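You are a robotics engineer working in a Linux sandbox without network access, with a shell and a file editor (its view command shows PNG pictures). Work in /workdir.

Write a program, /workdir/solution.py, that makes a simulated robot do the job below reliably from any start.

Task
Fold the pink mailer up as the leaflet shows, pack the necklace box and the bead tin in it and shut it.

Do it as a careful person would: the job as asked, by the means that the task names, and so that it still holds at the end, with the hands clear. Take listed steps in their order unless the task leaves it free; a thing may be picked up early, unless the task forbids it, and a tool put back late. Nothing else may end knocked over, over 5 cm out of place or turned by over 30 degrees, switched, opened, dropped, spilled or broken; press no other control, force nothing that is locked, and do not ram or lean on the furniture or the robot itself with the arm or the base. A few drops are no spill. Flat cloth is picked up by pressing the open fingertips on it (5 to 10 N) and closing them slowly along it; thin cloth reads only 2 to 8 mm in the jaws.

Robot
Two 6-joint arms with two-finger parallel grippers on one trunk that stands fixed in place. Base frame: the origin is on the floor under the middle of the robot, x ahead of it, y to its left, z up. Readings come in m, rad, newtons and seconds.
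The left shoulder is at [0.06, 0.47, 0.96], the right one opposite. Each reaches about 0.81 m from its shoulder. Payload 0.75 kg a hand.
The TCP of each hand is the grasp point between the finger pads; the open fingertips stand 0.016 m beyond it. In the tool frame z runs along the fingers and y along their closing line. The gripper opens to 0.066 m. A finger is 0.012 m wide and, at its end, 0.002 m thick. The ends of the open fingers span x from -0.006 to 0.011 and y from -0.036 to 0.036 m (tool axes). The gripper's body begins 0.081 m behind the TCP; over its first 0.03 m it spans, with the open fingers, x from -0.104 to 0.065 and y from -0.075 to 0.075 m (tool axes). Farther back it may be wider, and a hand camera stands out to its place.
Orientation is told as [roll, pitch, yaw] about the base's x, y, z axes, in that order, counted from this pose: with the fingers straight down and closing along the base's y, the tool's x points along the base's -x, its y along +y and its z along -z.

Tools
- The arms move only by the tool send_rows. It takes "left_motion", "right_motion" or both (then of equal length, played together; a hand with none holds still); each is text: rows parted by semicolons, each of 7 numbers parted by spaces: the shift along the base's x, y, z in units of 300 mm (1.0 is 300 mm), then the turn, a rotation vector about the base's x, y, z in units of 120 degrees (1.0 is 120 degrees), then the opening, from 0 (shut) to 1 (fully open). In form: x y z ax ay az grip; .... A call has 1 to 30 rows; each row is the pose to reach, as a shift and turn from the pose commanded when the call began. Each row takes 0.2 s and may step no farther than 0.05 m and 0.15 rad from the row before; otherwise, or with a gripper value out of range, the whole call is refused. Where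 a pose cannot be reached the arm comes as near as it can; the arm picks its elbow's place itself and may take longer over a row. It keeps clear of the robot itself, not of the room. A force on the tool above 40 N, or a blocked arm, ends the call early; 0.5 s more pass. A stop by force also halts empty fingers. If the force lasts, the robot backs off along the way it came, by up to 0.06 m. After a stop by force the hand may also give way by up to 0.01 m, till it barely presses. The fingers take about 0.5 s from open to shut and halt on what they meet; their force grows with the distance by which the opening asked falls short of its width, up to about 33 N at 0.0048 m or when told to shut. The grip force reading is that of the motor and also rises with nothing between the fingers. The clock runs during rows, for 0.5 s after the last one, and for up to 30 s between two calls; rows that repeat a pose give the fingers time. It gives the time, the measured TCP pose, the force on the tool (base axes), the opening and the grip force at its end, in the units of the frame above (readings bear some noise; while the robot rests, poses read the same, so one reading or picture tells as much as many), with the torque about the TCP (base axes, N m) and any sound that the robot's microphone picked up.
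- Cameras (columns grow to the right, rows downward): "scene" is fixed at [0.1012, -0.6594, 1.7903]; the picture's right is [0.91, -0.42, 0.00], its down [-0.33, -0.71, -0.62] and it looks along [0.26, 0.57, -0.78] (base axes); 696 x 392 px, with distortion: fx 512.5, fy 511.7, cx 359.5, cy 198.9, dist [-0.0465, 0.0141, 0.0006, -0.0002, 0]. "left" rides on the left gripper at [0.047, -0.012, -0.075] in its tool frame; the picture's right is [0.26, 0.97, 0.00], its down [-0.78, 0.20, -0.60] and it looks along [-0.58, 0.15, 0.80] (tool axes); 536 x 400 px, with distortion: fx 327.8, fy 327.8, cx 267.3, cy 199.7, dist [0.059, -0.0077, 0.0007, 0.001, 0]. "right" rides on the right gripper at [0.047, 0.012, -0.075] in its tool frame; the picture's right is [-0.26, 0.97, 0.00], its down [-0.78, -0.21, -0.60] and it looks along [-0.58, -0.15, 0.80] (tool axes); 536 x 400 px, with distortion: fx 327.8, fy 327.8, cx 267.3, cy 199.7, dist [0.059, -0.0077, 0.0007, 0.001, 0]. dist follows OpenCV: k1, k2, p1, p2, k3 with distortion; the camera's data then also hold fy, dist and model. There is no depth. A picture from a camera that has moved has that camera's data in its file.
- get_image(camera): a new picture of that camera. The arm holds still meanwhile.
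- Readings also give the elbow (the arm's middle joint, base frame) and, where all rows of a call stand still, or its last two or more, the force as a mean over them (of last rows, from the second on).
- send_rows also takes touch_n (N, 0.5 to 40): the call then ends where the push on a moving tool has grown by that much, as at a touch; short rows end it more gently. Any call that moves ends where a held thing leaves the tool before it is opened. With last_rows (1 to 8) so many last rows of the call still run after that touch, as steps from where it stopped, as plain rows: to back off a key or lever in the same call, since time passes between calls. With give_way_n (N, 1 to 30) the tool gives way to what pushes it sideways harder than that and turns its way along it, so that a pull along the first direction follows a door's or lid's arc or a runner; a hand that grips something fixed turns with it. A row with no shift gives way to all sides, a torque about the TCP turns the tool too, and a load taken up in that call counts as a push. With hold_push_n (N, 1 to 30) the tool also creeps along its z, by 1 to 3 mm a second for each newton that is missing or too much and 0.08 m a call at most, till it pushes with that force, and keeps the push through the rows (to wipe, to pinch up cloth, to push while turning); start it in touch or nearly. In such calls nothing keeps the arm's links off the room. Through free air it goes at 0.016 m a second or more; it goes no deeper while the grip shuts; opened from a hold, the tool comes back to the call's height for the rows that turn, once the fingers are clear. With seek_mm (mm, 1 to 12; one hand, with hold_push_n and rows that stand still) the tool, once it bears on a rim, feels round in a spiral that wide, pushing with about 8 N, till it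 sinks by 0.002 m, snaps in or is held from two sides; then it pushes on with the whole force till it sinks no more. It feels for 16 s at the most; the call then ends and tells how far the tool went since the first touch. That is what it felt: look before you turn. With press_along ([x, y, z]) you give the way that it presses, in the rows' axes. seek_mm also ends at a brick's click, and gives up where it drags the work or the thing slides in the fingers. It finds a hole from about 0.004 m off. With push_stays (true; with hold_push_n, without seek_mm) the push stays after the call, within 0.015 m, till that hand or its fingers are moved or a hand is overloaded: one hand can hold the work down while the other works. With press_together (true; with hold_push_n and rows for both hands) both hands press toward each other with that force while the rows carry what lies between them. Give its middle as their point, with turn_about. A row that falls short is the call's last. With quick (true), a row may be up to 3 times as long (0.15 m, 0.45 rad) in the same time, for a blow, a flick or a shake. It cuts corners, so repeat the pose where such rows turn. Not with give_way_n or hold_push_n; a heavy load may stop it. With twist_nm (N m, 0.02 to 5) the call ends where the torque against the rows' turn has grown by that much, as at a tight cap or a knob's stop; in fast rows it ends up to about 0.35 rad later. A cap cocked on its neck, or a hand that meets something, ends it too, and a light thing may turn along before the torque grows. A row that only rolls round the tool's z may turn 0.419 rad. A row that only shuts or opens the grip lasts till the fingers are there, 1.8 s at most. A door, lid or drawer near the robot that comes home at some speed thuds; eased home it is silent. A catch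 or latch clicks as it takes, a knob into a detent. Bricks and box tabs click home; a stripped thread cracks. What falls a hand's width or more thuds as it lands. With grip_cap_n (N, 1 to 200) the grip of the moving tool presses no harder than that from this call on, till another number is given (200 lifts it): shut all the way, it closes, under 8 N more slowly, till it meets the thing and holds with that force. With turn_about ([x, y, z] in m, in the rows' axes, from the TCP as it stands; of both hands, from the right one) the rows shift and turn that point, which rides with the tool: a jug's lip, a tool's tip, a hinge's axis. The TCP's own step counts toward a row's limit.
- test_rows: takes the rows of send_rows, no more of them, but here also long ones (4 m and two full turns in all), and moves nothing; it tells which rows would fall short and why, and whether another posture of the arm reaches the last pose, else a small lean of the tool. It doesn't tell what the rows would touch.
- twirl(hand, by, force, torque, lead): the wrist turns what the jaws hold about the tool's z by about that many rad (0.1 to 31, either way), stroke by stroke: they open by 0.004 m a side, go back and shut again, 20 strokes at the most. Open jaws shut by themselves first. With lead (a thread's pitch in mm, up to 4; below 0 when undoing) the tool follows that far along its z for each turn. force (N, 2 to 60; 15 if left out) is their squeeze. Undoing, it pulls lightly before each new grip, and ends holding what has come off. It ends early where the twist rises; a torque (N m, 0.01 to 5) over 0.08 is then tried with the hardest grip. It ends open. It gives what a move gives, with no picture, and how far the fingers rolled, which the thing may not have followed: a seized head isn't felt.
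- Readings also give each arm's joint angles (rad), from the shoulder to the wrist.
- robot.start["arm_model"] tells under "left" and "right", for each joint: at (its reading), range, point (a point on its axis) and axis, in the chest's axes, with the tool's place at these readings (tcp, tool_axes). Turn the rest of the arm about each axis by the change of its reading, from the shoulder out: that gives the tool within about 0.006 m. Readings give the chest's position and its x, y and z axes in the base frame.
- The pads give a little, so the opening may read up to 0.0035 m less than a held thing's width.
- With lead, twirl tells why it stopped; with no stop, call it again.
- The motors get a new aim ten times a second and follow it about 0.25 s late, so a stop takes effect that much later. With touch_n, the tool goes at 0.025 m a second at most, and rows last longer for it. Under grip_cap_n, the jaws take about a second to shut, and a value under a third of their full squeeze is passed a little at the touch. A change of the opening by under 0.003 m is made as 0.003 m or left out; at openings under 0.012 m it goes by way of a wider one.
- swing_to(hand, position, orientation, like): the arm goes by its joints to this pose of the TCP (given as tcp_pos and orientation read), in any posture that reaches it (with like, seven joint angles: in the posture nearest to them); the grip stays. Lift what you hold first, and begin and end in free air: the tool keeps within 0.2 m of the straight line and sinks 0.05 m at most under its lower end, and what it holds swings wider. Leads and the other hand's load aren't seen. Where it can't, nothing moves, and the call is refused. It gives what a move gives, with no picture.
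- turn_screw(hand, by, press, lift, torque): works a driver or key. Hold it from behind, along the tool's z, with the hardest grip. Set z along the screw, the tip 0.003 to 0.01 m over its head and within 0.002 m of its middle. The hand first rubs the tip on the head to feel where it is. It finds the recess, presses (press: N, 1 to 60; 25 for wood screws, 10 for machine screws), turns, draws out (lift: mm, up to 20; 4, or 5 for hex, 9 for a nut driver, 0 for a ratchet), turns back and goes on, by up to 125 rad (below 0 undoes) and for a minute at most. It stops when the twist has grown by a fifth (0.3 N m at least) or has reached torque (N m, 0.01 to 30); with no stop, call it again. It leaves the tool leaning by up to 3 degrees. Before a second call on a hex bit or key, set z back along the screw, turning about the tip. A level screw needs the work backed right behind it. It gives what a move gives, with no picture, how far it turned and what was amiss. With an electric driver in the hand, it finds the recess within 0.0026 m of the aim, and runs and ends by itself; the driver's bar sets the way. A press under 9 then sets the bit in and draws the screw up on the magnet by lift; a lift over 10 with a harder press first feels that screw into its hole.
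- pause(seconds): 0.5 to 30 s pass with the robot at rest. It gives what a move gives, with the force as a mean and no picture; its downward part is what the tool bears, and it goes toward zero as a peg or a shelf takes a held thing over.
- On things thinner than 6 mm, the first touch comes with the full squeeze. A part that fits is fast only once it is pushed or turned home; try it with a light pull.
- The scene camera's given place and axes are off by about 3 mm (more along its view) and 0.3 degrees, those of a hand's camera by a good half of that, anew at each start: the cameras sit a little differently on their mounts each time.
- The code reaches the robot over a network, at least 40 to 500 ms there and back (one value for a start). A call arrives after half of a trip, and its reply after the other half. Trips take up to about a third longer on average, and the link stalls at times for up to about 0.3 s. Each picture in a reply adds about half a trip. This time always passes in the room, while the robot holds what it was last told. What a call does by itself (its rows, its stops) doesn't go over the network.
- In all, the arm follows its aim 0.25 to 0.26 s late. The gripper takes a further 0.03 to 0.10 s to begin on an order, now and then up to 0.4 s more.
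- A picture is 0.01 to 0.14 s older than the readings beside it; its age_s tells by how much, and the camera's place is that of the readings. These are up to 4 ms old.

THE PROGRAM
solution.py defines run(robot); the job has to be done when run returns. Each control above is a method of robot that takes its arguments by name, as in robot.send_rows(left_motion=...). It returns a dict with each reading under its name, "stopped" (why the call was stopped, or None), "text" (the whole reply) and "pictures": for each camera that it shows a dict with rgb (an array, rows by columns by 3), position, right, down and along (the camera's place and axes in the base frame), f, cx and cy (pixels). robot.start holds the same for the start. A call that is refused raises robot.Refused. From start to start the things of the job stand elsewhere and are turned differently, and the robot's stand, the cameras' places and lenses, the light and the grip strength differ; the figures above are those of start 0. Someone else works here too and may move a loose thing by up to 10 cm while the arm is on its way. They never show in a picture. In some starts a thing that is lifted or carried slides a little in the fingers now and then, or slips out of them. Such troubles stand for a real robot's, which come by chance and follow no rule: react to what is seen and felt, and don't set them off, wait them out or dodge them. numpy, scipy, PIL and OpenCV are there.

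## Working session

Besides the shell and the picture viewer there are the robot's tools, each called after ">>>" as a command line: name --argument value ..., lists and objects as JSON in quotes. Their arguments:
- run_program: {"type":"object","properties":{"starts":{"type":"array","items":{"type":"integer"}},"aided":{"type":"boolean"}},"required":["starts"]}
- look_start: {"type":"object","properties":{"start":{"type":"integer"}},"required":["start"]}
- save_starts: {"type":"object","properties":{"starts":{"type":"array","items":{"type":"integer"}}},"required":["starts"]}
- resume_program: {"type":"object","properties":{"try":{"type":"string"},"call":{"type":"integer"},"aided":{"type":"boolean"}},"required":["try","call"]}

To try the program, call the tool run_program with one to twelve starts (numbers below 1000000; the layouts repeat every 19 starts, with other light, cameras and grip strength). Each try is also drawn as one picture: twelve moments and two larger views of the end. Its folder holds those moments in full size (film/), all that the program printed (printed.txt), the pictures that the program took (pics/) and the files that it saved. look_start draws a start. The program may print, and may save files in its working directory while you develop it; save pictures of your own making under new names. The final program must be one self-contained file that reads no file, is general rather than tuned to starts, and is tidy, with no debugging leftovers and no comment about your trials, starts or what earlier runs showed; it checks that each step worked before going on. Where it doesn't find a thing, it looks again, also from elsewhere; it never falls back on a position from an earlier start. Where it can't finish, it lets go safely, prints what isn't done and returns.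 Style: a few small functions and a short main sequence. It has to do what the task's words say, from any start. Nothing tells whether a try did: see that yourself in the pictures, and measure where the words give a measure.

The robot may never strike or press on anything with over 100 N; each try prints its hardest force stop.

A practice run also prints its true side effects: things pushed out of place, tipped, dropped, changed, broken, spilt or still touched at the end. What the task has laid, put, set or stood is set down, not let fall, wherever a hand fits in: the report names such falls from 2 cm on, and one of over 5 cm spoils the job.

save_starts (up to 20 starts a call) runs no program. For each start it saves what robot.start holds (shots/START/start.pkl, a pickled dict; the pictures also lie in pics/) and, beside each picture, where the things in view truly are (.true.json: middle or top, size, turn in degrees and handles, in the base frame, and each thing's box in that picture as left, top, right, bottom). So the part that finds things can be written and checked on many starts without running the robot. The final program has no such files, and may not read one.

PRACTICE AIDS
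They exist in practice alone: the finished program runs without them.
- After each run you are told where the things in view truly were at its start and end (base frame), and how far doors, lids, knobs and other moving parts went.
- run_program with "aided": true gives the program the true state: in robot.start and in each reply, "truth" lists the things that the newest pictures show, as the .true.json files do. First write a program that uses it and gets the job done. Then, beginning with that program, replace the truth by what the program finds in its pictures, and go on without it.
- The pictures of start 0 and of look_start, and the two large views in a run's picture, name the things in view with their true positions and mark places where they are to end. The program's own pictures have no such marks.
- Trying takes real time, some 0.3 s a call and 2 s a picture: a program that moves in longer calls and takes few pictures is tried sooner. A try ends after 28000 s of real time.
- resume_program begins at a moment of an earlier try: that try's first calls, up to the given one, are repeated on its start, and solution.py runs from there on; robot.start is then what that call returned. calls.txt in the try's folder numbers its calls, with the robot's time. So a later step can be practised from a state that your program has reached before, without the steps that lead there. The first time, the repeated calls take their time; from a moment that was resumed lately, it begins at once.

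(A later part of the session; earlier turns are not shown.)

>>> run_program --starts '[796360,796405,571516,161764,409849,82007,705322,875810,578138,236557,875664,242927]' --aided false

```text
start 796360: the program ran to its end; ended at 2270 s after 1013 calls; force stops 0; side effects: none; picture: runs/084_start796360/film.png
truly, at the start (base frame, m): pink mailer middle [0.346, 0.279, 0.741], turned -72.0 degrees; necklace box middle [0.443, -0.03, 0.758], turned -57.0 degrees; pink mailer inside top [0.35, 0.28, 0.743], turned -72.0 degrees; bead tin middle [0.352, -0.08, 0.757], turned 119.0 degrees; pink mailer left back ear middle [0.395, 0.424, 0.741], turned to 0.0 degrees (shut 90.0, open 0.0); pink mailer left outer wall middle [0.306, 0.402, 0.741], turned to 0.0 degrees (shut 90.0, open 0.0); pink mailer back wall middle [0.435, 0.308, 0.741], turned to -0.0 degrees (shut 90.0, open 0.0); pink mailer left wall top middle [0.295, 0.435, 0.741], turned to 0.0 degrees (shut 90.0, open 0.0); pink mailer left lid wing middle [0.488, 0.442, 0.741], turned to 0.0 degrees (shut 90.0, open 0.0); pink mailer left inner wall middle [0.284, 0.468, 0.741], turned to 0.0 degrees (shut 90.0, open 0.0); pink mailer lid middle [0.522, 0.336, 0.741], turned to -0.0 degrees (shut 90.0, open 0.0); pink mailer left front ear middle [0.221, 0.366, 0.741], turned to -0.0 degrees (shut 90.0, open 0.0); blue bead board middle [0.408, -0.049, 0.744], turned -61.0 degrees; pink mailer front wall middle [0.258, 0.25, 0.741], turned to 0.0 degrees (shut 90.0, open 0.0); pink mailer right front ear middle [0.298, 0.134, 0.741], turned to -0.0 degrees (shut 90.0, open 0.0); pink mailer right inner wall middle [0.409, 0.089, 0.741], turned to 0.0 degrees (shut 90.0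, open 0.0)
truly, at the end (base frame, m): pink mailer left wall top middle [0.291, 0.216, 0.804], turned to 92.1 degrees (shut 90.0, open 0.0); pink mailer left outer wall middle [0.29, 0.219, 0.773], turned to 89.6 degrees (shut 90.0, open 0.0); pink mailer left inner wall middle [0.292, 0.212, 0.773], turned to 87.3 degrees (shut 90.0, open 0.0); pink mailer left lid wing middle [0.295, 0.207, 0.779], turned to 93.8 degrees (shut 90.0, open 0.0); blue bead board middle [0.408, -0.049, 0.744], turned -61.0 degrees; pink mailer right wall top middle [0.361, 0.039, 0.805], turned to 89.2 degrees (shut 90.0, open 0.0); pink mailer right outer wall middle [0.362, 0.035, 0.773], turned to 89.6 degrees (shut 90.0, open 0.0); pink mailer right inner wall middle [0.36, 0.042, 0.774], turned to 90.2 degrees (shut 90.0, open 0.0); pink mailer right lid wing middle [0.358, 0.046, 0.779], turned to 89.1 degrees (shut 90.0, open 0.0); pink mailer lid middle [0.326, 0.127, 0.802], turned to 91.0 degrees (shut 90.0, open 0.0); pink mailer back wall middle [0.383, 0.149, 0.773], turned to 91.2 degrees (shut 90.0, open 0.0); pink mailer tuck flap middle [0.271, 0.105, 0.772], turned to 88.6 degrees (shut 90.0, open 0.0); pink mailer front wall middle [0.268, 0.104, 0.773], turned to 89.2 degrees (shut 90.0, open 0.0); teal t-shirt middle [0.63, -0.237, 0.772], its own corners (two of the hem, then the upper outer ends) [[0.634, -0.316, 0.741], [0.626, -0.244, 0.741], [0.728, -0.188, 0.741], [0.553, -0.292, 0.741]], the middle of its top edge [0.652, -0.153, 0.745], 20% lying open
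truly, parts that move: pink mailer left back ear turns from 90 (shut) to 0 (open) degrees: 0 at the start, -51 to 148.7 on the way, 89.6 at the end; pink mailer left outer wall turns from 90 (shut) to 0 (open) degrees: 0 at the start, -0.7 to 90.8 on the way, 89.6 at the end; pink mailer back wall turns from 90 (shut) to 0 (open) degrees: -0 at the start, -0.2 to 145.4 on the way, 91.2 at the end; pink mailer left wall top turns from 90 (shut) to 0 (open) degrees: 0 at the start, 0 to 95 on the way, 92.1 at the end; pink mailer left lid wing turns from 90 (shut) to 0 (open) degrees: 0 at the start, -23.5 to 159.8 on the way, 93.8 at the end; pink mailer left inner wall turns from 90 (shut) to 0 (open) degrees: 0 at the start, 0 to 110 on the way, 87.3 at the end; pink mailer lid turns from 90 (shut) to 0 (open) degrees: -0 at the start, -5.8 to 91 on the way, 91 at the end; pink mailer left front ear turns from 90 (shut) to 0 (open) degrees: -0 at the start, -51.2 to 137.1 on the way, 89.5 at the end
The mailer is folded, packed and shut.

start 796405: the program ran to its end; ended at 2102 s after 966 calls; force stops 0; side effects: none; picture: runs/084_start796405/film.png
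truly, at the start (base frame, m): pink mailer middle [0.449, 0.229, 0.741], turned -57.0 degrees; necklace box middle [0.509, -0.102, 0.758], turned -93.0 degrees; pink mailer inside top [0.452, 0.231, 0.743], turned -57.0 degrees; bead tin middle [0.406, -0.091, 0.757], turned 83.0 degrees; blue bead board middle [0.469, -0.098, 0.744], turned -97.0 degrees; pink mailer left outer wall middle [0.378, 0.338, 0.741], turned to 0.0 degrees (shut 90.0, open 0.0); pink mailer left wall top middle [0.359, 0.367, 0.741], turned to 0.0 degrees (shut 90.0, open 0.0); pink mailer right front ear middle [0.439, 0.077, 0.741], turned to -0.0 degrees (shut 90.0, open 0.0); pink mailer left back ear middle [0.459, 0.382, 0.741], turned to 0.0 degrees (shut 90.0, open 0.0); pink mailer left front ear middle [0.305, 0.282, 0.741], turned to -0.0 degrees (shut 90.0, open 0.0); pink mailer left inner wall middle [0.34, 0.396, 0.741], turned to 0.0 degrees (shut 90.0, open 0.0); pink mailer back wall middle [0.527, 0.28, 0.741], turned to -0.0 degrees (shut 90.0, open 0.0); pink mailer front wall middle [0.371, 0.179, 0.741], turned to 0.0 degrees (shut 90.0, open 0.0); pink mailer left lid wing middle [0.544, 0.423, 0.741], turned to 0.0 degrees (shut 90.0, open 0.0); pink mailer lid middle [0.603, 0.33, 0.741], turned to -0.0 degrees (shut 90.0, open 0.0); pink mailer right wall top middle [0.539, 0.091, 0.741], turned to 0.0 degrees (shut 90.0, open 0.0)
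truly, at the end (base frame, m): pink mailer right wall top middle [0.353, 0.002, 0.805], turned to 87.8 degrees (shut 90.0, open 0.0); pink mailer left wall top middle [0.281, 0.178, 0.805], turned to 90.4 degrees (shut 90.0, open 0.0); pink mailer right outer wall middle [0.354, -0.001, 0.773], turned to 89.6 degrees (shut 90.0, open 0.0); pink mailer left outer wall middle [0.28, 0.181, 0.773], turned to 89.6 degrees (shut 90.0, open 0.0); pink mailer right inner wall middle [0.351, 0.005, 0.774], turned to 91.5 degrees (shut 90.0, open 0.0); blue bead board middle [0.469, -0.098, 0.744], turned -97.0 degrees; pink mailer right lid wing middle [0.35, 0.01, 0.779], turned to 92.3 degrees (shut 90.0, open 0.0); pink mailer left inner wall middle [0.283, 0.174, 0.773], turned to 89.0 degrees (shut 90.0, open 0.0); pink mailer left lid wing middle [0.285, 0.169, 0.779], turned to 94.0 degrees (shut 90.0, open 0.0); pink mailer front wall middle [0.26, 0.066, 0.773], turned to 89.2 degrees (shut 90.0, open 0.0); pink mailer tuck flap middle [0.262, 0.068, 0.772], turned to 88.6 degrees (shut 90.0, open 0.0); pink mailer lid middle [0.317, 0.09, 0.802], turned to 91.0 degrees (shut 90.0, open 0.0); pink mailer back wall middle [0.373, 0.113, 0.773], turned to 91.2 degrees (shut 90.0, open 0.0)
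truly, parts that move: pink mailer left outer wall turns from 90 (shut) to 0 (open) degrees: 0 at the start, -0.6 to 90.9 on the way, 89.6 at the end; pink mailer left wall top turns from 90 (shut) to 0 (open) degrees: 0 at the start, 0 to 96.8 on the way, 90.4 at the end; pink mailer right front ear turns from 90 (shut) to 0 (open) degrees: -0 at the start, -35.4 to 139.4 on the way, 89.5 at the end; pink mailer left back ear turns from 90 (shut) to 0 (open) degrees: 0 at the start, -51 to 152.1 on the way, 89.6 at the end; pink mailer left front ear turns from 90 (shut) to 0 (open) degrees: -0 at the start, -53.4 to 136.2 on the way, 89.5 at the end; pink mailer left inner wall turns from 90 (shut) to 0 (open) degrees: 0 at the start, 0 to 109.7 on the way, 89 at the end; pink mailer back wall turns from 90 (shut) to 0 (open) degrees: -0 at the start, -0.4 to 144.7 on the way, 91.2 at the end; pink mailer front wall turns from 90 (shut) to 0 (open) degrees: 0 at the start, -0.4 to 150.1 on the way, 89.2 at the end
The mailer is folded, packed and shut.

start 571516: the program ran to its end; ended at 2215 s after 998 calls; force stops 0; side effects: none; picture: runs/084_start571516/film.png
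truly, at the start (base frame, m): pink mailer middle [0.445, 0.272, 0.741], turned -69.0 degrees; necklace box middle [0.559, -0.135, 0.758], turned -74.0 degrees; pink mailer inside top [0.449, 0.273, 0.743], turned -69.0 degrees; bead tin middle [0.457, -0.157, 0.757], turned 102.0 degrees; pink mailer front wall middle [0.359, 0.239, 0.741], turned to 0.0 degrees (shut 90.0, open 0.0); pink mailer left front ear middle [0.316, 0.354, 0.741], turned to -0.0 degrees (shut 90.0, open 0.0); pink mailer right front ear middle [0.403, 0.125, 0.741], turned to -0.0 degrees (shut 90.0, open 0.0); pink mailer left outer wall middle [0.399, 0.393, 0.741], turned to 0.0 degrees (shut 90.0, open 0.0); pink mailer left wall top middle [0.387, 0.426, 0.741], turned to 0.0 degrees (shut 90.0, open 0.0); pink mailer right outer wall middle [0.491, 0.15, 0.741], turned to 0.0 degrees (shut 90.0, open 0.0); pink mailer back wall middle [0.533, 0.304, 0.741], turned to -0.0 degrees (shut 90.0, open 0.0); pink mailer left inner wall middle [0.375, 0.458, 0.741], turned to 0.0 degrees (shut 90.0, open 0.0); pink mailer right wall top middle [0.504, 0.117, 0.741], turned to 0.0 degrees (shut 90.0, open 0.0); pink mailer left back ear middle [0.488, 0.418, 0.741], turned to 0.0 degrees (shut 90.0, open 0.0); pink mailer right inner wall middle [0.516, 0.085, 0.741], turned to 0.0 degrees (shut 90.0, open 0.0); pink mailer right back ear middle [0.574, 0.189, 0.741], turned to 0.0 degrees (shut 90.0, open 0.0)
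truly, at the end (base frame, m): pink mailer right wall top middle [0.367, 0.0, 0.805], turned to 85.5 degrees (shut 90.0, open 0.0); pink mailer right outer wall middle [0.368, -0.003, 0.773], turned to 89.6 degrees (shut 90.0, open 0.0); pink mailer left wall top middle [0.289, 0.174, 0.804], turned to 91.3 degrees (shut 90.0, open 0.0); pink mailer right inner wall middle [0.365, 0.004, 0.774], turned to 93.9 degrees (shut 90.0, open 0.0); pink mailer right lid wing middle [0.363, 0.008, 0.779], turned to 90.9 degrees (shut 90.0, open 0.0); blue bead board middle [0.52, -0.143, 0.744], turned -78.0 degrees; pink mailer left outer wall middle [0.288, 0.177, 0.773], turned to 89.6 degrees (shut 90.0, open 0.0); pink mailer left inner wall middle [0.291, 0.171, 0.773], turned to 88.0 degrees (shut 90.0, open 0.0); pink mailer left lid wing middle [0.294, 0.165, 0.779], turned to 95.3 degrees (shut 90.0, open 0.0); pink mailer front wall middle [0.271, 0.062, 0.773], turned to 89.2 degrees (shut 90.0, open 0.0); pink mailer tuck flap middle [0.274, 0.063, 0.772], turned to 88.6 degrees (shut 90.0, open 0.0); pink mailer lid middle [0.328, 0.087, 0.802], turned to 91.0 degrees (shut 90.0, open 0.0); pink mailer back wall middle [0.384, 0.112, 0.773], turned to 91.2 degrees (shut 90.0, open 0.0)
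truly, parts that move: pink mailer front wall turns from 90 (shut) to 0 (open) degrees: 0 at the start, 0 to 152 on the way, 89.2 at the end; pink mailer left front ear turns from 90 (shut) to 0 (open) degrees: -0 at the start, -53.6 to 160.7 on the way, 89.5 at the end; pink mailer right front ear turns from 90 (shut) to 0 (open) degrees: -0 at the start, -43 to 146 on the way, 89.5 at the end; pink mailer left outer wall turns from 90 (shut) to 0 (open) degrees: 0 at the start, -0.5 to 90.4 on the way, 89.6 at the end; pink mailer left wall top turns from 90 (shut) to 0 (open) degrees: 0 at the start, 0 to 98.2 on the way, 91.3 at the end; pink mailer right outer wall turns from 90 (shut) to 0 (open) degrees: 0 at the start, -3.7 to 90.4 on the way, 89.6 at the end; pink mailer back wall turns from 90 (shut) to 0 (open) degrees: -0 at the start, -0.2 to 146.4 on the way, 91.2 at the end; pink mailer left inner wall turns from 90 (shut) to 0 (open) degrees: 0 at the start, 0 to 110.1 on the way, 88 at the end
The mailer is folded, packed and shut.

start 161764: the program ran to its end; ended at 2356 s after 971 calls; force stops 0; side effects: none; picture: runs/084_start161764/film.png
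truly, at the start (base frame, m): pink mailer middle [0.361, 0.236, 0.741], turned -94.0 degrees; necklace box middle [0.425, -0.119, 0.758], turned -70.0 degrees; pink mailer inside top [0.365, 0.235, 0.743], turned -94.0 degrees; bead tin middle [0.325, -0.148, 0.757], turned 106.0 degrees; pink mailer back wall middle [0.454, 0.23, 0.741], turned to -0.0 degrees (shut 90.0, open 0.0); pink mailer right inner wall middle [0.348, 0.037, 0.741], turned to 0.0 degrees (shut 90.0, open 0.0); pink mailer left outer wall middle [0.37, 0.365, 0.741], turned to 0.0 degrees (shut 90.0, open 0.0); pink mailer left back ear middle [0.461, 0.352, 0.741], turned to 0.0 degrees (shut 90.0, open 0.0); pink mailer right wall top middle [0.351, 0.071, 0.741], turned to 0.0 degrees (shut 90.0, open 0.0); pink mailer front wall middle [0.269, 0.242, 0.741], turned to 0.0 degrees (shut 90.0, open 0.0); pink mailer left wall top middle [0.372, 0.4, 0.741], turned to 0.0 degrees (shut 90.0, open 0.0); blue bead board middle [0.387, -0.13, 0.744], turned -74.0 degrees; pink mailer right outer wall middle [0.353, 0.106, 0.741], turned to 0.0 degrees (shut 90.0, open 0.0); pink mailer right front ear middle [0.262, 0.119, 0.741], turned to -0.0 degrees (shut 90.0, open 0.0); pink mailer lid middle [0.545, 0.224, 0.741], turned to -0.0 degrees (shut 90.0, open 0.0); pink mailer right back ear middle [0.445, 0.108, 0.741], turned to 0.0 degrees (shut 90.0, open 0.0)
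truly, at the end (base frame, m): pink mailer middle [0.322, 0.093, 0.741], turned -68.0 degrees; blue bead board middle [0.387, -0.13, 0.744], turned -74.0 degrees; pink mailer right wall top middle [0.358, 0.005, 0.805], turned to 86.4 degrees (shut 90.0, open 0.0); pink mailer left wall top middle [0.286, 0.181, 0.804], turned to 90.9 degrees (shut 90.0, open 0.0); pink mailer right outer wall middle [0.359, 0.002, 0.773], turned to 89.6 degrees (shut 90.0, open 0.0); pink mailer right inner wall middle [0.357, 0.008, 0.774], turned to 92.9 degrees (shut 90.0, open 0.0); pink mailer right lid wing middle [0.355, 0.014, 0.779], turned to 94.1 degrees (shut 90.0, open 0.0); pink mailer left back ear middle [0.317, 0.194, 0.771], turned to 89.6 degrees (shut 90.0, open 0.0); pink mailer left outer wall middle [0.284, 0.184, 0.773], turned to 89.6 degrees (shut 90.0, open 0.0); pink mailer left inner wall middle [0.287, 0.177, 0.773], turned to 88.4 degrees (shut 90.0, open 0.0); pink mailer left lid wing middle [0.289, 0.172, 0.779], turned to 93.1 degrees (shut 90.0, open 0.0); pink mailer front wall middle [0.265, 0.069, 0.773], turned to 89.2 degrees (shut 90.0, open 0.0); pink mailer tuck flap middle [0.267, 0.071, 0.772], turned to 88.6 degrees (shut 90.0, open 0.0); pink mailer lid middle [0.322, 0.093, 0.802], turned to 91.0 degrees (shut 90.0, open 0.0); pink mailer back wall middle [0.378, 0.116, 0.773], turned to 91.2 degrees (shut 90.0, open 0.0); teal t-shirt middle [0.63, -0.287, 0.772], its own corners (two of the hem, then the upper outer ends) [[0.635, -0.366, 0.741], [0.626, -0.294, 0.741], [0.728, -0.237, 0.741], [0.553, -0.342, 0.741]], the middle of its top edge [0.652, -0.203, 0.745], 20% lying open
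truly, parts that move: pink mailer back wall turns from 90 (shut) to 0 (open) degrees: -0 at the start, -0.1 to 147.8 on the way, 91.2 at the end; pink mailer right inner wall turns from 90 (shut) to 0 (open) degrees: 0 at the start, 0 to 109.8 on the way, 92.9 at the end; pink mailer left outer wall turns from 90 (shut) to 0 (open) degrees: 0 at the start, -0.6 to 90.4 on the way, 89.6 at the end; pink mailer left back ear turns from 90 (shut) to 0 (open) degrees: 0 at the start, -53 to 150.6 on the way, 89.6 at the end; pink mailer right wall top turns from 90 (shut) to 0 (open) degrees: 0 at the start, -0.2 to 99 on the way, 86.4 at the end; pink mailer front wall turns from 90 (shut) to 0 (open) degrees: 0 at the start, -0.3 to 152.4 on the way, 89.2 at the end; pink mailer left wall top turns from 90 (shut) to 0 (open) degrees: 0 at the start, 0 to 98.5 on the way, 90.9 at the end; pink mailer right outer wall turns from 90 (shut) to 0 (open) degrees: 0 at the start, -4.1 to 90.4 on the way, 89.6 at the end
The mailer is folded, packed and shut.

start 409849: the program ran to its end; ended at 2095 s after 958 calls; force stops 0; side effects: none; picture: runs/084_start409849/film.png
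truly, at the start (base frame, m): pink mailer middle [0.366, 0.199, 0.741], turned -75.0 degrees; necklace box middle [0.47, -0.211, 0.758], turned -78.0 degrees; pink mailer inside top [0.37, 0.2, 0.743], turned -75.0 degrees; bead tin middle [0.367, -0.226, 0.757], turned 98.0 degrees; pink mailer right inner wall middle [0.418, 0.007, 0.741], turned to 0.0 degrees (shut 90.0, open 0.0); pink mailer right wall top middle [0.409, 0.04, 0.741], turned to 0.0 degrees (shut 90.0, open 0.0); blue bead board middle [0.43, -0.217, 0.744], turned -82.0 degrees; pink mailer right outer wall middle [0.4, 0.073, 0.741], turned to 0.0 degrees (shut 90.0, open 0.0); pink mailer front wall middle [0.276, 0.174, 0.741], turned to 0.0 degrees (shut 90.0, open 0.0); pink mailer right back ear middle [0.486, 0.105, 0.741], turned to 0.0 degrees (shut 90.0, open 0.0); pink mailer left front ear middle [0.245, 0.293, 0.741], turned to -0.0 degrees (shut 90.0, open 0.0); pink mailer back wall middle [0.456, 0.223, 0.741], turned to -0.0 degrees (shut 90.0, open 0.0); pink mailer left outer wall middle [0.331, 0.324, 0.741], turned to 0.0 degrees (shut 90.0, open 0.0); pink mailer left wall top middle [0.322, 0.358, 0.741], turned to 0.0 degrees (shut 90.0, open 0.0); pink mailer left back ear middle [0.422, 0.341, 0.741], turned to 0.0 degrees (shut 90.0, open 0.0); pink mailer left inner wall middle [0.313, 0.391, 0.741], turned to 0.0 degrees (shut 90.0, open 0.0)
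truly, at the end (base frame, m): pink mailer middle [0.324, 0.085, 0.741], turned -67.0 degrees; blue bead board middle [0.43, -0.217, 0.744], turned -82.0 degrees; pink mailer right wall top middle [0.36, -0.003, 0.805], turned to 86.7 degrees (shut 90.0, open 0.0); pink mailer left wall top middle [0.287, 0.173, 0.804], turned to 91.0 degrees (shut 90.0, open 0.0); pink mailer right outer wall middle [0.362, -0.006, 0.773], turned to 89.6 degrees (shut 90.0, open 0.0); pink mailer right inner wall middle [0.359, 0.001, 0.774], turned to 92.6 degrees (shut 90.0, open 0.0); pink mailer right lid wing middle [0.357, 0.006, 0.779], turned to 91.9 degrees (shut 90.0, open 0.0); pink mailer left outer wall middle [0.286, 0.176, 0.773], turned to 89.6 degrees (shut 90.0, open 0.0); pink mailer left lid wing middle [0.29, 0.166, 0.779], turned to 89.0 degrees (shut 90.0, open 0.0); pink mailer left inner wall middle [0.288, 0.169, 0.773], turned to 88.4 degrees (shut 90.0, open 0.0); pink mailer front wall middle [0.267, 0.061, 0.773], turned to 89.2 degrees (shut 90.0, open 0.0); pink mailer tuck flap middle [0.269, 0.062, 0.772], turned to 88.6 degrees (shut 90.0, open 0.0); pink mailer lid middle [0.324, 0.085, 0.802], turned to 91.0 degrees (shut 90.0, open 0.0); pink mailer back wall middle [0.38, 0.109, 0.773], turned to 91.2 degrees (shut 90.0, open 0.0); teal t-shirt middle [0.68, -0.337, 0.772], its own corners (two of the hem, then the upper outer ends) [[0.684, -0.416, 0.741], [0.676, -0.344, 0.741], [0.778, -0.288, 0.741], [0.603, -0.392, 0.741]], the middle of its top edge [0.702, -0.253, 0.745], 20% lying open
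truly, parts that move: pink mailer right inner wall turns from 90 (shut) to 0 (open) degrees: 0 at the start, 0 to 108.2 on the way, 92.6 at the end; pink mailer right wall top turns from 90 (shut) to 0 (open) degrees: 0 at the start, -0.3 to 98.9 on the way, 86.7 at the end; pink mailer right outer wall turns from 90 (shut) to 0 (open) degrees: 0 at the start, -4.2 to 90.4 on the way, 89.6 at the end; pink mailer front wall turns from 90 (shut) to 0 (open) degrees: 0 at the start, 0 to 151.5 on the way, 89.2 at the end; pink mailer right back ear turns from 90 (shut) to 0 (open) degrees: 0 at the start, -27.8 to 157.2 on the way, 89.6 at the end; pink mailer left front ear turns from 90 (shut) to 0 (open) degrees: -0 at the start, -53.3 to 158.9 on the way, 89.5 at the end; pink mailer back wall turns from 90 (shut) to 0 (open) degrees: -0 at the start, -0.1 to 147.7 on the way, 91.2 at the end; pink mailer left outer wall turns from 90 (shut) to 0 (open) degrees: 0 at the start, -0.4 to 90.4 on the way, 89.6 at the end
The mailer is folded, packed and shut.

start 82007: the program ran to its end; ended at 2316 s after 967 calls; force stops 0; side effects: none; picture: runs/084_start82007/film.png
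truly, at the start (base frame, m): pink mailer middle [0.347, 0.247, 0.741], turned -63.0 degrees; necklace box middle [0.288, -0.218, 0.758], turned 179.0 degrees; pink mailer inside top [0.35, 0.249, 0.743], turned -63.0 degrees; blue bead board middle [0.291, -0.178, 0.744], turned 175.0 degrees; pink mailer right front ear middle [0.322, 0.096, 0.741], turned to -0.0 degrees (shut 90.0, open 0.0); pink mailer right inner wall middle [0.438, 0.07, 0.741], turned to 0.0 degrees (shut 90.0, open 0.0); pink mailer right wall top middle [0.423, 0.1, 0.741], turned to 0.0 degrees (shut 90.0, open 0.0); pink mailer left back ear middle [0.372, 0.398, 0.741], turned to 0.0 degrees (shut 90.0, open 0.0); pink mailer back wall middle [0.43, 0.29, 0.741], turned to -0.0 degrees (shut 90.0, open 0.0); pink mailer left outer wall middle [0.287, 0.362, 0.741], turned to 0.0 degrees (shut 90.0, open 0.0); pink mailer left lid wing middle [0.461, 0.43, 0.741], turned to 0.0 degrees (shut 90.0, open 0.0); pink mailer right outer wall middle [0.407, 0.131, 0.741], turned to 0.0 degrees (shut 90.0, open 0.0); pink mailer left wall top middle [0.271, 0.393, 0.741], turned to 0.0 degrees (shut 90.0, open 0.0); pink mailer lid middle [0.511, 0.332, 0.741], turned to -0.0 degrees (shut 90.0, open 0.0); pink mailer left inner wall middle [0.255, 0.424, 0.741], turned to 0.0 degrees (shut 90.0, open 0.0); pink mailer left front ear middle [0.209, 0.313, 0.741], turned to -0.0 degrees (shut 90.0, open 0.0)
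truly, at the end (base frame, m): blue bead board middle [0.291, -0.178, 0.744], turned 175.0 degrees; pink mailer right wall top middle [0.354, -0.003, 0.805], turned to 87.1 degrees (shut 90.0, open 0.0); pink mailer right outer wall middle [0.355, -0.006, 0.773], turned to 89.6 degrees (shut 90.0, open 0.0); pink mailer right lid wing middle [0.351, 0.005, 0.779], turned to 90.1 degrees (shut 90.0, open 0.0); pink mailer right inner wall middle [0.352, 0.001, 0.774], turned to 92.2 degrees (shut 90.0, open 0.0); pink mailer left wall top middle [0.286, 0.175, 0.804], turned to 90.8 degrees (shut 90.0, open 0.0); pink mailer left outer wall middle [0.285, 0.178, 0.773], turned to 89.6 degrees (shut 90.0, open 0.0); pink mailer left inner wall middle [0.287, 0.172, 0.773], turned to 88.6 degrees (shut 90.0, open 0.0); pink mailer left lid wing middle [0.29, 0.166, 0.779], turned to 94.0 degrees (shut 90.0, open 0.0); pink mailer front wall middle [0.262, 0.064, 0.773], turned to 89.2 degrees (shut 90.0, open 0.0); pink mailer tuck flap middle [0.265, 0.065, 0.772], turned to 88.6 degrees (shut 90.0, open 0.0); pink mailer lid middle [0.32, 0.086, 0.802], turned to 91.0 degrees (shut 90.0, open 0.0); pink mailer back wall middle [0.377, 0.108, 0.773], turned to 91.2 degrees (shut 90.0, open 0.0); teal t-shirt middle [0.63, -0.287, 0.772], its own corners (two of the hem, then the upper outer ends) [[0.634, -0.366, 0.741], [0.626, -0.294, 0.741], [0.728, -0.238, 0.741], [0.553, -0.342, 0.741]], the middle of its top edge [0.652, -0.203, 0.745], 20% lying open
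truly, parts that move: pink mailer right front ear turns from 90 (shut) to 0 (open) degrees: -0 at the start, -41.9 to 143.6 on the way, 89.5 at the end; pink mailer right inner wall turns from 90 (shut) to 0 (open) degrees: 0 at the start, 0 to 99.3 on the way, 92.2 at the end; pink mailer right wall top turns from 90 (shut) to 0 (open) degrees: 0 at the start, -0.2 to 88 on the way, 87.1 at the end; pink mailer left back ear turns from 90 (shut) to 0 (open) degrees: 0 at the start, -52.5 to 149.2 on the way, 89.6 at the end; pink mailer back wall turns from 90 (shut) to 0 (open) degrees: -0 at the start, -0.2 to 147.6 on the way, 91.2 at the end; pink mailer left outer wall turns from 90 (shut) to 0 (open) degrees: 0 at the start, -0.4 to 90.4 on the way, 89.6 at the end; pink mailer left lid wing turns from 90 (shut) to 0 (open) degrees: 0 at the start, -23.8 to 158 on the way, 94 at the end; pink mailer right outer wall turns from 90 (shut) to 0 (open) degrees: 0 at the start, -4.1 to 90.4 on the way, 89.6 at the end
The mailer is folded, packed and shut.

start 705322: the program ran to its end; ended at 2461 s after 988 calls; force stops 0; side effects: none; picture: runs/084_start705322/film.png
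truly, at the start (base frame, m): pink mailer middle [0.329, 0.156, 0.741], turned -69.0 degrees; necklace box middle [0.384, -0.235, 0.758], turned -36.0 degrees; pink mailer inside top [0.332, 0.157, 0.743], turned -69.0 degrees; bead tin middle [0.317, -0.315, 0.757], turned 140.0 degrees; blue bead board middle [0.358, -0.266, 0.744], turned -40.0 degrees; pink mailer right inner wall middle [0.399, -0.031, 0.741], turned to 0.0 degrees (shut 90.0, open 0.0); pink mailer right front ear middle [0.286, 0.009, 0.741], turned to -0.0 degrees (shut 90.0, open 0.0); pink mailer right wall top middle [0.387, 0.001, 0.741], turned to 0.0 degrees (shut 90.0, open 0.0); pink mailer front wall middle [0.242, 0.123, 0.741], turned to 0.0 degrees (shut 90.0, open 0.0); pink mailer right outer wall middle [0.374, 0.034, 0.741], turned to 0.0 degrees (shut 90.0, open 0.0); pink mailer back wall middle [0.416, 0.188, 0.741], turned to -0.0 degrees (shut 90.0, open 0.0); pink mailer left outer wall middle [0.283, 0.277, 0.741], turned to 0.0 degrees (shut 90.0, open 0.0); pink mailer right back ear middle [0.457, 0.073, 0.741], turned to 0.0 degrees (shut 90.0, open 0.0); pink mailer left front ear middle [0.2, 0.238, 0.741], turned to -0.0 degrees (shut 90.0, open 0.0); pink mailer left back ear middle [0.371, 0.302, 0.741], turned to 0.0 degrees (shut 90.0, open 0.0); pink mailer left wall top middle [0.271, 0.31, 0.741], turned to 0.0 degrees (shut 90.0, open 0.0)
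truly, at the end (base frame, m): blue bead board middle [0.358, -0.266, 0.744], turned -40.0 degrees; pink mailer right wall top middle [0.359, 0.0, 0.805], turned to 85.8 degrees (shut 90.0, open 0.0); pink mailer right outer wall middle [0.361, -0.003, 0.773], turned to 89.6 degrees (shut 90.0, open 0.0); pink mailer left wall top middle [0.29, 0.177, 0.804], turned to 91.5 degrees (shut 90.0, open 0.0); pink mailer right inner wall middle [0.358, 0.004, 0.774], turned to 93.5 degrees (shut 90.0, open 0.0); pink mailer right lid wing middle [0.356, 0.01, 0.779], turned to 94.5 degrees (shut 90.0, open 0.0); pink mailer left outer wall middle [0.288, 0.181, 0.773], turned to 89.6 degrees (shut 90.0, open 0.0); pink mailer left inner wall middle [0.291, 0.174, 0.773], turned to 87.9 degrees (shut 90.0, open 0.0); pink mailer left lid wing middle [0.294, 0.168, 0.779], turned to 94.6 degrees (shut 90.0, open 0.0); pink mailer front wall middle [0.267, 0.066, 0.773], turned to 89.2 degrees (shut 90.0, open 0.0); pink mailer tuck flap middle [0.27, 0.067, 0.772], turned to 88.7 degrees (shut 90.0, open 0.0); pink mailer lid middle [0.325, 0.089, 0.802], turned to 91.0 degrees (shut 90.0, open 0.0); pink mailer back wall middle [0.381, 0.111, 0.773], turned to 91.2 degrees (shut 90.0, open 0.0); teal t-shirt middle [0.63, -0.337, 0.772], its own corners (two of the hem, then the upper outer ends) [[0.634, -0.416, 0.741], [0.626, -0.344, 0.741], [0.728, -0.288, 0.741], [0.553, -0.392, 0.741]], the middle of its top edge [0.652, -0.253, 0.745], 20% lying open
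truly, parts that move: pink mailer right inner wall turns from 90 (shut) to 0 (open) degrees: 0 at the start, 0 to 110 on the way, 93.5 at the end; pink mailer right front ear turns from 90 (shut) to 0 (open) degrees: -0 at the start, -40.3 to 150.7 on the way, 89.5 at the end; pink mailer right wall top turns from 90 (shut) to 0 (open) degrees: 0 at the start, -0.2 to 98.7 on the way, 85.8 at the end; pink mailer front wall turns from 90 (shut) to 0 (open) degrees: 0 at the start, -0.8 to 151.2 on the way, 89.2 at the end; pink mailer right outer wall turns from 90 (shut) to 0 (open) degrees: 0 at the start, -4.9 to 90.4 on the way, 89.6 at the end; pink mailer back wall turns from 90 (shut) to 0 (open) degrees: -0 at the start, -0.1 to 145.5 on the way, 91.2 at the end; pink mailer left outer wall turns from 90 (shut) to 0 (open) degrees: 0 at the start, -0.2 to 90.4 on the way, 89.6 at the end; pink mailer right back ear turns from 90 (shut) to 0 (open) degrees: 0 at the start, -22.1 to 160.2 on the way, 89.6 at the end
The mailer is folded, packed and shut.

start 875810: the program ran to its end; ended at 2139 s after 955 calls; force stops 0; side effects: none; picture: runs/084_start875810/film.png
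truly, at the start (base frame, m): pink mailer middle [0.392, 0.225, 0.741], turned -60.0 degrees; necklace box middle [0.436, -0.261, 0.758], turned -157.0 degrees; pink mailer inside top [0.395, 0.227, 0.743], turned -60.0 degrees; bead tin middle [0.401, -0.162, 0.757], turned 19.0 degrees; pink mailer front wall middle [0.311, 0.179, 0.741], turned to 0.0 degrees (shut 90.0, open 0.0); pink mailer right outer wall middle [0.456, 0.112, 0.741], turned to 0.0 degrees (shut 90.0, open 0.0); pink mailer right front ear middle [0.373, 0.073, 0.741], turned to -0.0 degrees (shut 90.0, open 0.0); pink mailer back wall middle [0.472, 0.271, 0.741], turned to -0.0 degrees (shut 90.0, open 0.0); pink mailer left outer wall middle [0.327, 0.338, 0.741], turned to 0.0 degrees (shut 90.0, open 0.0); pink mailer left front ear middle [0.251, 0.285, 0.741], turned to -0.0 degrees (shut 90.0, open 0.0); pink mailer right wall top middle [0.474, 0.082, 0.741], turned to 0.0 degrees (shut 90.0, open 0.0); pink mailer right back ear middle [0.532, 0.165, 0.741], turned to 0.0 degrees (shut 90.0, open 0.0); pink mailer left wall top middle [0.309, 0.368, 0.741], turned to 0.0 degrees (shut 90.0, open 0.0); pink mailer left back ear middle [0.41, 0.377, 0.741], turned to 0.0 degrees (shut 90.0, open 0.0); pink mailer right inner wall middle [0.491, 0.052, 0.741], turned to 0.0 degrees (shut 90.0, open 0.0); pink mailer left inner wall middle [0.292, 0.398, 0.741], turned to 0.0 degrees (shut 90.0, open 0.0)
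truly, at the end (base frame, m): blue bead board middle [0.423, -0.223, 0.744], turned -161.0 degrees; pink mailer right wall top middle [0.363, -0.005, 0.805], turned to 90.4 degrees (shut 90.0, open 0.0); pink mailer right outer wall middle [0.365, -0.008, 0.773], turned to 89.6 degrees (shut 90.0, open 0.0); pink mailer left wall top middle [0.292, 0.171, 0.804], turned to 91.0 degrees (shut 90.0, open 0.0); pink mailer right inner wall middle [0.362, -0.002, 0.773], turned to 89.0 degrees (shut 90.0, open 0.0); pink mailer right lid wing middle [0.36, 0.004, 0.779], turned to 95.0 degrees (shut 90.0, open 0.0); pink mailer left outer wall middle [0.291, 0.174, 0.773], turned to 89.6 degrees (shut 90.0, open 0.0); pink mailer left inner wall middle [0.294, 0.168, 0.773], turned to 88.3 degrees (shut 90.0, open 0.0); pink mailer left lid wing middle [0.296, 0.163, 0.779], turned to 92.3 degrees (shut 90.0, open 0.0); pink mailer left front ear middle [0.26, 0.158, 0.772], turned to 89.5 degrees (shut 90.0, open 0.0); pink mailer front wall middle [0.27, 0.06, 0.773], turned to 89.2 degrees (shut 90.0, open 0.0); pink mailer tuck flap middle [0.273, 0.061, 0.772], turned to 88.6 degrees (shut 90.0, open 0.0); pink mailer lid middle [0.328, 0.083, 0.802], turned to 91.0 degrees (shut 90.0, open 0.0); pink mailer back wall middle [0.384, 0.106, 0.773], turned to 91.2 degrees (shut 90.0, open 0.0); teal t-shirt middle [0.68, -0.287, 0.772], its own corners (two of the hem, then the upper outer ends) [[0.685, -0.366, 0.741], [0.676, -0.294, 0.741], [0.778, -0.237, 0.741], [0.603, -0.341, 0.741]], the middle of its top edge [0.702, -0.203, 0.745], 20% lying open
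truly, parts that move: pink mailer front wall turns from 90 (shut) to 0 (open) degrees: 0 at the start, -0.5 to 152.1 on the way, 89.2 at the end; pink mailer right outer wall turns from 90 (shut) to 0 (open) degrees: 0 at the start, -4.3 to 90.4 on the way, 89.6 at the end; pink mailer right front ear turns from 90 (shut) to 0 (open) degrees: -0 at the start, -43.6 to 149.6 on the way, 89.5 at the end; pink mailer back wall turns from 90 (shut) to 0 (open) degrees: -0 at the start, -0.4 to 145.3 on the way, 91.2 at the end; pink mailer left outer wall turns from 90 (shut) to 0 (open) degrees: 0 at the start, -0.9 to 90.4 on the way, 89.6 at the end; pink mailer left front ear turns from 90 (shut) to 0 (open) degrees: -0 at the start, -53.7 to 158.1 on the way, 89.5 at the end; pink mailer right wall top turns from 90 (shut) to 0 (open) degrees: 0 at the start, -0.2 to 99 on the way, 90.4 at the end; pink mailer right back ear turns from 90 (shut) to 0 (open) degrees: 0 at the start, -21.5 to 157.7 on the way, 89.6 at the end
The mailer is folded, packed and shut.

start 578138: the program ran to its end; ended at 2225 s after 993 calls; force stops 0; side effects: none; picture: runs/084_start578138/film.png
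truly, at the start (base frame, m): pink mailer middle [0.372, 0.179, 0.741], turned -81.0 degrees; necklace box middle [0.436, -0.223, 0.758], turned 153.0 degrees; pink mailer inside top [0.376, 0.18, 0.743], turned -81.0 degrees; bead tin middle [0.489, -0.133, 0.757], turned -31.0 degrees; pink mailer right inner wall middle [0.402, -0.018, 0.741], turned to 0.0 degrees (shut 90.0, open 0.0); pink mailer right wall top middle [0.397, 0.016, 0.741], turned to 0.0 degrees (shut 90.0, open 0.0); pink mailer right front ear middle [0.3, 0.044, 0.741], turned to -0.0 degrees (shut 90.0, open 0.0); pink mailer back wall middle [0.464, 0.193, 0.741], turned to -0.0 degrees (shut 90.0, open 0.0); blue bead board middle [0.456, -0.188, 0.744], turned 149.0 degrees; pink mailer right outer wall middle [0.392, 0.05, 0.741], turned to 0.0 degrees (shut 90.0, open 0.0); pink mailer front wall middle [0.281, 0.165, 0.741], turned to 0.0 degrees (shut 90.0, open 0.0); pink mailer left outer wall middle [0.353, 0.308, 0.741], turned to 0.0 degrees (shut 90.0, open 0.0); pink mailer left back ear middle [0.445, 0.314, 0.741], turned to 0.0 degrees (shut 90.0, open 0.0); pink mailer left front ear middle [0.263, 0.286, 0.741], turned to -0.0 degrees (shut 90.0, open 0.0); pink mailer right back ear middle [0.481, 0.072, 0.741], turned to 0.0 degrees (shut 90.0, open 0.0); pink mailer left wall top middle [0.348, 0.342, 0.741], turned to 0.0 degrees (shut 90.0, open 0.0)
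truly, at the end (base frame, m): blue bead board middle [0.456, -0.188, 0.744], turned 149.0 degrees; pink mailer right wall top middle [0.358, -0.014, 0.805], turned to 86.9 degrees (shut 90.0, open 0.0); pink mailer right outer wall middle [0.359, -0.017, 0.773], turned to 89.6 degrees (shut 90.0, open 0.0); pink mailer right inner wall middle [0.356, -0.01, 0.774], turned to 92.4 degrees (shut 90.0, open 0.0); pink mailer right lid wing middle [0.355, -0.004, 0.779], turned to 94.6 degrees (shut 90.0, open 0.0); pink mailer left wall top middle [0.296, 0.166, 0.804], turned to 92.3 degrees (shut 90.0, open 0.0); pink mailer left outer wall middle [0.295, 0.17, 0.773], turned to 89.6 degrees (shut 90.0, open 0.0); pink mailer left inner wall middle [0.298, 0.163, 0.773], turned to 87.1 degrees (shut 90.0, open 0.0); pink mailer left lid wing middle [0.3, 0.157, 0.779], turned to 94.1 degrees (shut 90.0, open 0.0); pink mailer front wall middle [0.268, 0.056, 0.773], turned to 89.2 degrees (shut 90.0, open 0.0); pink mailer tuck flap middle [0.271, 0.057, 0.772], turned to 88.6 degrees (shut 90.0, open 0.0); pink mailer lid middle [0.327, 0.076, 0.802], turned to 91.0 degrees (shut 90.0, open 0.0); pink mailer back wall middle [0.385, 0.096, 0.773], turned to 91.2 degrees (shut 90.0, open 0.0); teal t-shirt middle [0.68, -0.287, 0.772], its own corners (two of the hem, then the upper outer ends) [[0.685, -0.366, 0.741], [0.676, -0.294, 0.741], [0.778, -0.237, 0.741], [0.603, -0.341, 0.741]], the middle of its top edge [0.702, -0.203, 0.745], 20% lying open
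truly, parts that move: pink mailer right inner wall turns from 90 (shut) to 0 (open) degrees: 0 at the start, 0 to 110.3 on the way, 92.4 at the end; pink mailer right wall top turns from 90 (shut) to 0 (open) degrees: 0 at the start, -0.2 to 99.1 on the way, 86.9 at the end; pink mailer right front ear turns from 90 (shut) to 0 (open) degrees: -0 at the start, -43.7 to 148 on the way, 89.5 at the end; pink mailer back wall turns from 90 (shut) to 0 (open) degrees: -0 at the start, -0 to 147.1 on the way, 91.2 at the end; pink mailer right outer wall turns from 90 (shut) to 0 (open) degrees: 0 at the start, -4.3 to 90.4 on the way, 89.6 at the end; pink mailer front wall turns from 90 (shut) to 0 (open) degrees: 0 at the start, -0.5 to 152.1 on the way, 89.2 at the end; pink mailer left outer wall turns from 90 (shut) to 0 (open) degrees: 0 at the start, -0.4 to 90.4 on the way, 89.6 at the end; pink mailer left back ear turns from 90 (shut) to 0 (open) degrees: 0 at the start, -51.7 to 151.5 on the way, 89.6 at the end
The mailer is folded, packed and shut.

start 236557: the program ran to its end; ended at 2082 s after 918 calls; force stops 0; side effects: none; picture: runs/084_start236557/film.png
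truly, at the start (base frame, m): pink mailer middle [0.361, 0.229, 0.741], turned -63.0 degrees; necklace box middle [0.309, -0.244, 0.758], turned 180.0 degrees; pink mailer inside top [0.364, 0.231, 0.743], turned -63.0 degrees; bead tin middle [0.317, -0.14, 0.757], turned -4.0 degrees; pink mailer front wall middle [0.279, 0.187, 0.741], turned to 0.0 degrees (shut 90.0, open 0.0); pink mailer right outer wall middle [0.421, 0.114, 0.741], turned to 0.0 degrees (shut 90.0, open 0.0); pink mailer back wall middle [0.443, 0.272, 0.741], turned to -0.0 degrees (shut 90.0, open 0.0); pink mailer right front ear middle [0.336, 0.079, 0.741], turned to -0.0 degrees (shut 90.0, open 0.0); pink mailer right wall top middle [0.437, 0.083, 0.741], turned to 0.0 degrees (shut 90.0, open 0.0); pink mailer right back ear middle [0.499, 0.163, 0.741], turned to 0.0 degrees (shut 90.0, open 0.0); pink mailer left outer wall middle [0.301, 0.345, 0.741], turned to 0.0 degrees (shut 90.0, open 0.0); pink mailer right inner wall middle [0.453, 0.053, 0.741], turned to 0.0 degrees (shut 90.0, open 0.0); pink mailer left front ear middle [0.223, 0.296, 0.741], turned to -0.0 degrees (shut 90.0, open 0.0); pink mailer left back ear middle [0.386, 0.38, 0.741], turned to 0.0 degrees (shut 90.0, open 0.0); pink mailer lid middle [0.524, 0.315, 0.741], turned to -0.0 degrees (shut 90.0, open 0.0); pink mailer left wall top middle [0.285, 0.376, 0.741], turned to 0.0 degrees (shut 90.0, open 0.0)
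truly, at the end (base frame, m): blue bead board middle [0.312, -0.204, 0.744], turned 176.0 degrees; pink mailer right wall top middle [0.353, -0.01, 0.805], turned to 88.2 degrees (shut 90.0, open 0.0); pink mailer right outer wall middle [0.355, -0.014, 0.773], turned to 89.6 degrees (shut 90.0, open 0.0); pink mailer right inner wall middle [0.352, -0.007, 0.774], turned to 91.1 degrees (shut 90.0, open 0.0); pink mailer right lid wing middle [0.35, -0.001, 0.779], turned to 93.7 degrees (shut 90.0, open 0.0); pink mailer left wall top middle [0.288, 0.168, 0.805], turned to 86.8 degrees (shut 90.0, open 0.0); pink mailer left outer wall middle [0.286, 0.171, 0.773], turned to 89.6 degrees (shut 90.0, open 0.0); pink mailer left inner wall middle [0.289, 0.165, 0.774], turned to 92.6 degrees (shut 90.0, open 0.0); pink mailer left lid wing middle [0.291, 0.16, 0.779], turned to 91.2 degrees (shut 90.0, open 0.0); pink mailer front wall middle [0.262, 0.057, 0.773], turned to 89.2 degrees (shut 90.0, open 0.0); pink mailer tuck flap middle [0.265, 0.059, 0.772], turned to 88.6 degrees (shut 90.0, open 0.0); pink mailer lid middle [0.321, 0.079, 0.802], turned to 91.0 degrees (shut 90.0, open 0.0); pink mailer back wall middle [0.378, 0.1, 0.773], turned to 91.2 degrees (shut 90.0, open 0.0); teal t-shirt middle [0.63, -0.287, 0.772], its own corners (two of the hem, then the upper outer ends) [[0.634, -0.366, 0.741], [0.626, -0.294, 0.741], [0.728, -0.238, 0.741], [0.553, -0.342, 0.741]], the middle of its top edge [0.652, -0.203, 0.745], 20% lying open
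truly, parts that move: pink mailer front wall turns from 90 (shut) to 0 (open) degrees: 0 at the start, 0 to 151.8 on the way, 89.2 at the end; pink mailer right outer wall turns from 90 (shut) to 0 (open) degrees: 0 at the start, -4.7 to 90.4 on the way, 89.6 at the end; pink mailer back wall turns from 90 (shut) to 0 (open) degrees: -0 at the start, -0.2 to 143.3 on the way, 91.2 at the end; pink mailer right front ear turns from 90 (shut) to 0 (open) degrees: -0 at the start, -42.3 to 143.3 on the way, 89.5 at the end; pink mailer right wall top turns from 90 (shut) to 0 (open) degrees: 0 at the start, -0.2 to 99.3 on the way, 88.2 at the end; pink mailer right back ear turns from 90 (shut) to 0 (open) degrees: 0 at the start, -16.5 to 152.8 on the way, 89.6 at the end; pink mailer left outer wall turns from 90 (shut) to 0 (open) degrees: 0 at the start, -0.3 to 90.4 on the way, 89.6 at the end; pink mailer right inner wall turns from 90 (shut) to 0 (open) degrees: 0 at the start, 0 to 109.7 on the way, 91.1 at the end
The mailer is folded, packed and shut.

start 875664: the program ran to its end; ended at 2255 s after 910 calls; force stops 0; side effects: none; picture: runs/084_start875664/film.png
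truly, at the start (base frame, m): pink mailer middle [0.421, 0.281, 0.741], turned -87.0 degrees; necklace box middle [0.316, -0.211, 0.758], turned 169.0 degrees; pink mailer inside top [0.425, 0.282, 0.743], turned -87.0 degrees; bead tin middle [0.343, -0.11, 0.757], turned -15.0 degrees; pink mailer front wall middle [0.328, 0.276, 0.741], turned to 0.0 degrees (shut 90.0, open 0.0); pink mailer left outer wall middle [0.414, 0.411, 0.741], turned to 0.0 degrees (shut 90.0, open 0.0); pink mailer left front ear middle [0.323, 0.399, 0.741], turned to -0.0 degrees (shut 90.0, open 0.0); pink mailer back wall middle [0.514, 0.287, 0.741], turned to -0.0 degrees (shut 90.0, open 0.0); pink mailer left wall top middle [0.412, 0.446, 0.741], turned to 0.0 degrees (shut 90.0, open 0.0); pink mailer left back ear middle [0.506, 0.409, 0.741], turned to 0.0 degrees (shut 90.0, open 0.0); pink mailer right outer wall middle [0.428, 0.152, 0.741], turned to 0.0 degrees (shut 90.0, open 0.0); pink mailer right front ear middle [0.336, 0.154, 0.741], turned to -0.0 degrees (shut 90.0, open 0.0); pink mailer left inner wall middle [0.41, 0.48, 0.741], turned to 0.0 degrees (shut 90.0, open 0.0); pink mailer right back ear middle [0.519, 0.164, 0.741], turned to 0.0 degrees (shut 90.0, open 0.0); pink mailer right wall top middle [0.43, 0.117, 0.741], turned to 0.0 degrees (shut 90.0, open 0.0); pink mailer lid middle [0.605, 0.292, 0.741], turned to -0.0 degrees (shut 90.0, open 0.0)
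truly, at the end (base frame, m): blue bead board middle [0.327, -0.172, 0.744], turned 165.0 degrees; pink mailer right wall top middle [0.36, -0.008, 0.805], turned to 87.8 degrees (shut 90.0, open 0.0); pink mailer right outer wall middle [0.361, -0.011, 0.773], turned to 89.6 degrees (shut 90.0, open 0.0); pink mailer right inner wall middle [0.359, -0.004, 0.774], turned to 91.6 degrees (shut 90.0, open 0.0); pink mailer right lid wing middle [0.357, 0.001, 0.779], turned to 93.7 degrees (shut 90.0, open 0.0); pink mailer left wall top middle [0.291, 0.17, 0.804], turned to 91.4 degrees (shut 90.0, open 0.0); pink mailer left outer wall middle [0.29, 0.173, 0.773], turned to 89.6 degrees (shut 90.0, open 0.0); pink mailer left inner wall middle [0.292, 0.166, 0.773], turned to 87.9 degrees (shut 90.0, open 0.0); pink mailer left lid wing middle [0.295, 0.16, 0.779], turned to 95.7 degrees (shut 90.0, open 0.0); pink mailer front wall middle [0.268, 0.058, 0.773], turned to 89.2 degrees (shut 90.0, open 0.0); pink mailer tuck flap middle [0.27, 0.059, 0.772], turned to 88.6 degrees (shut 90.0, open 0.0); pink mailer lid middle [0.326, 0.081, 0.802], turned to 91.0 degrees (shut 90.0, open 0.0); pink mailer back wall middle [0.382, 0.103, 0.773], turned to 91.2 degrees (shut 90.0, open 0.0); teal t-shirt middle [0.68, -0.237, 0.772], its own corners (two of the hem, then the upper outer ends) [[0.685, -0.316, 0.741], [0.676, -0.244, 0.741], [0.778, -0.187, 0.741], [0.603, -0.291, 0.741]], the middle of its top edge [0.702, -0.153, 0.745], 20% lying open
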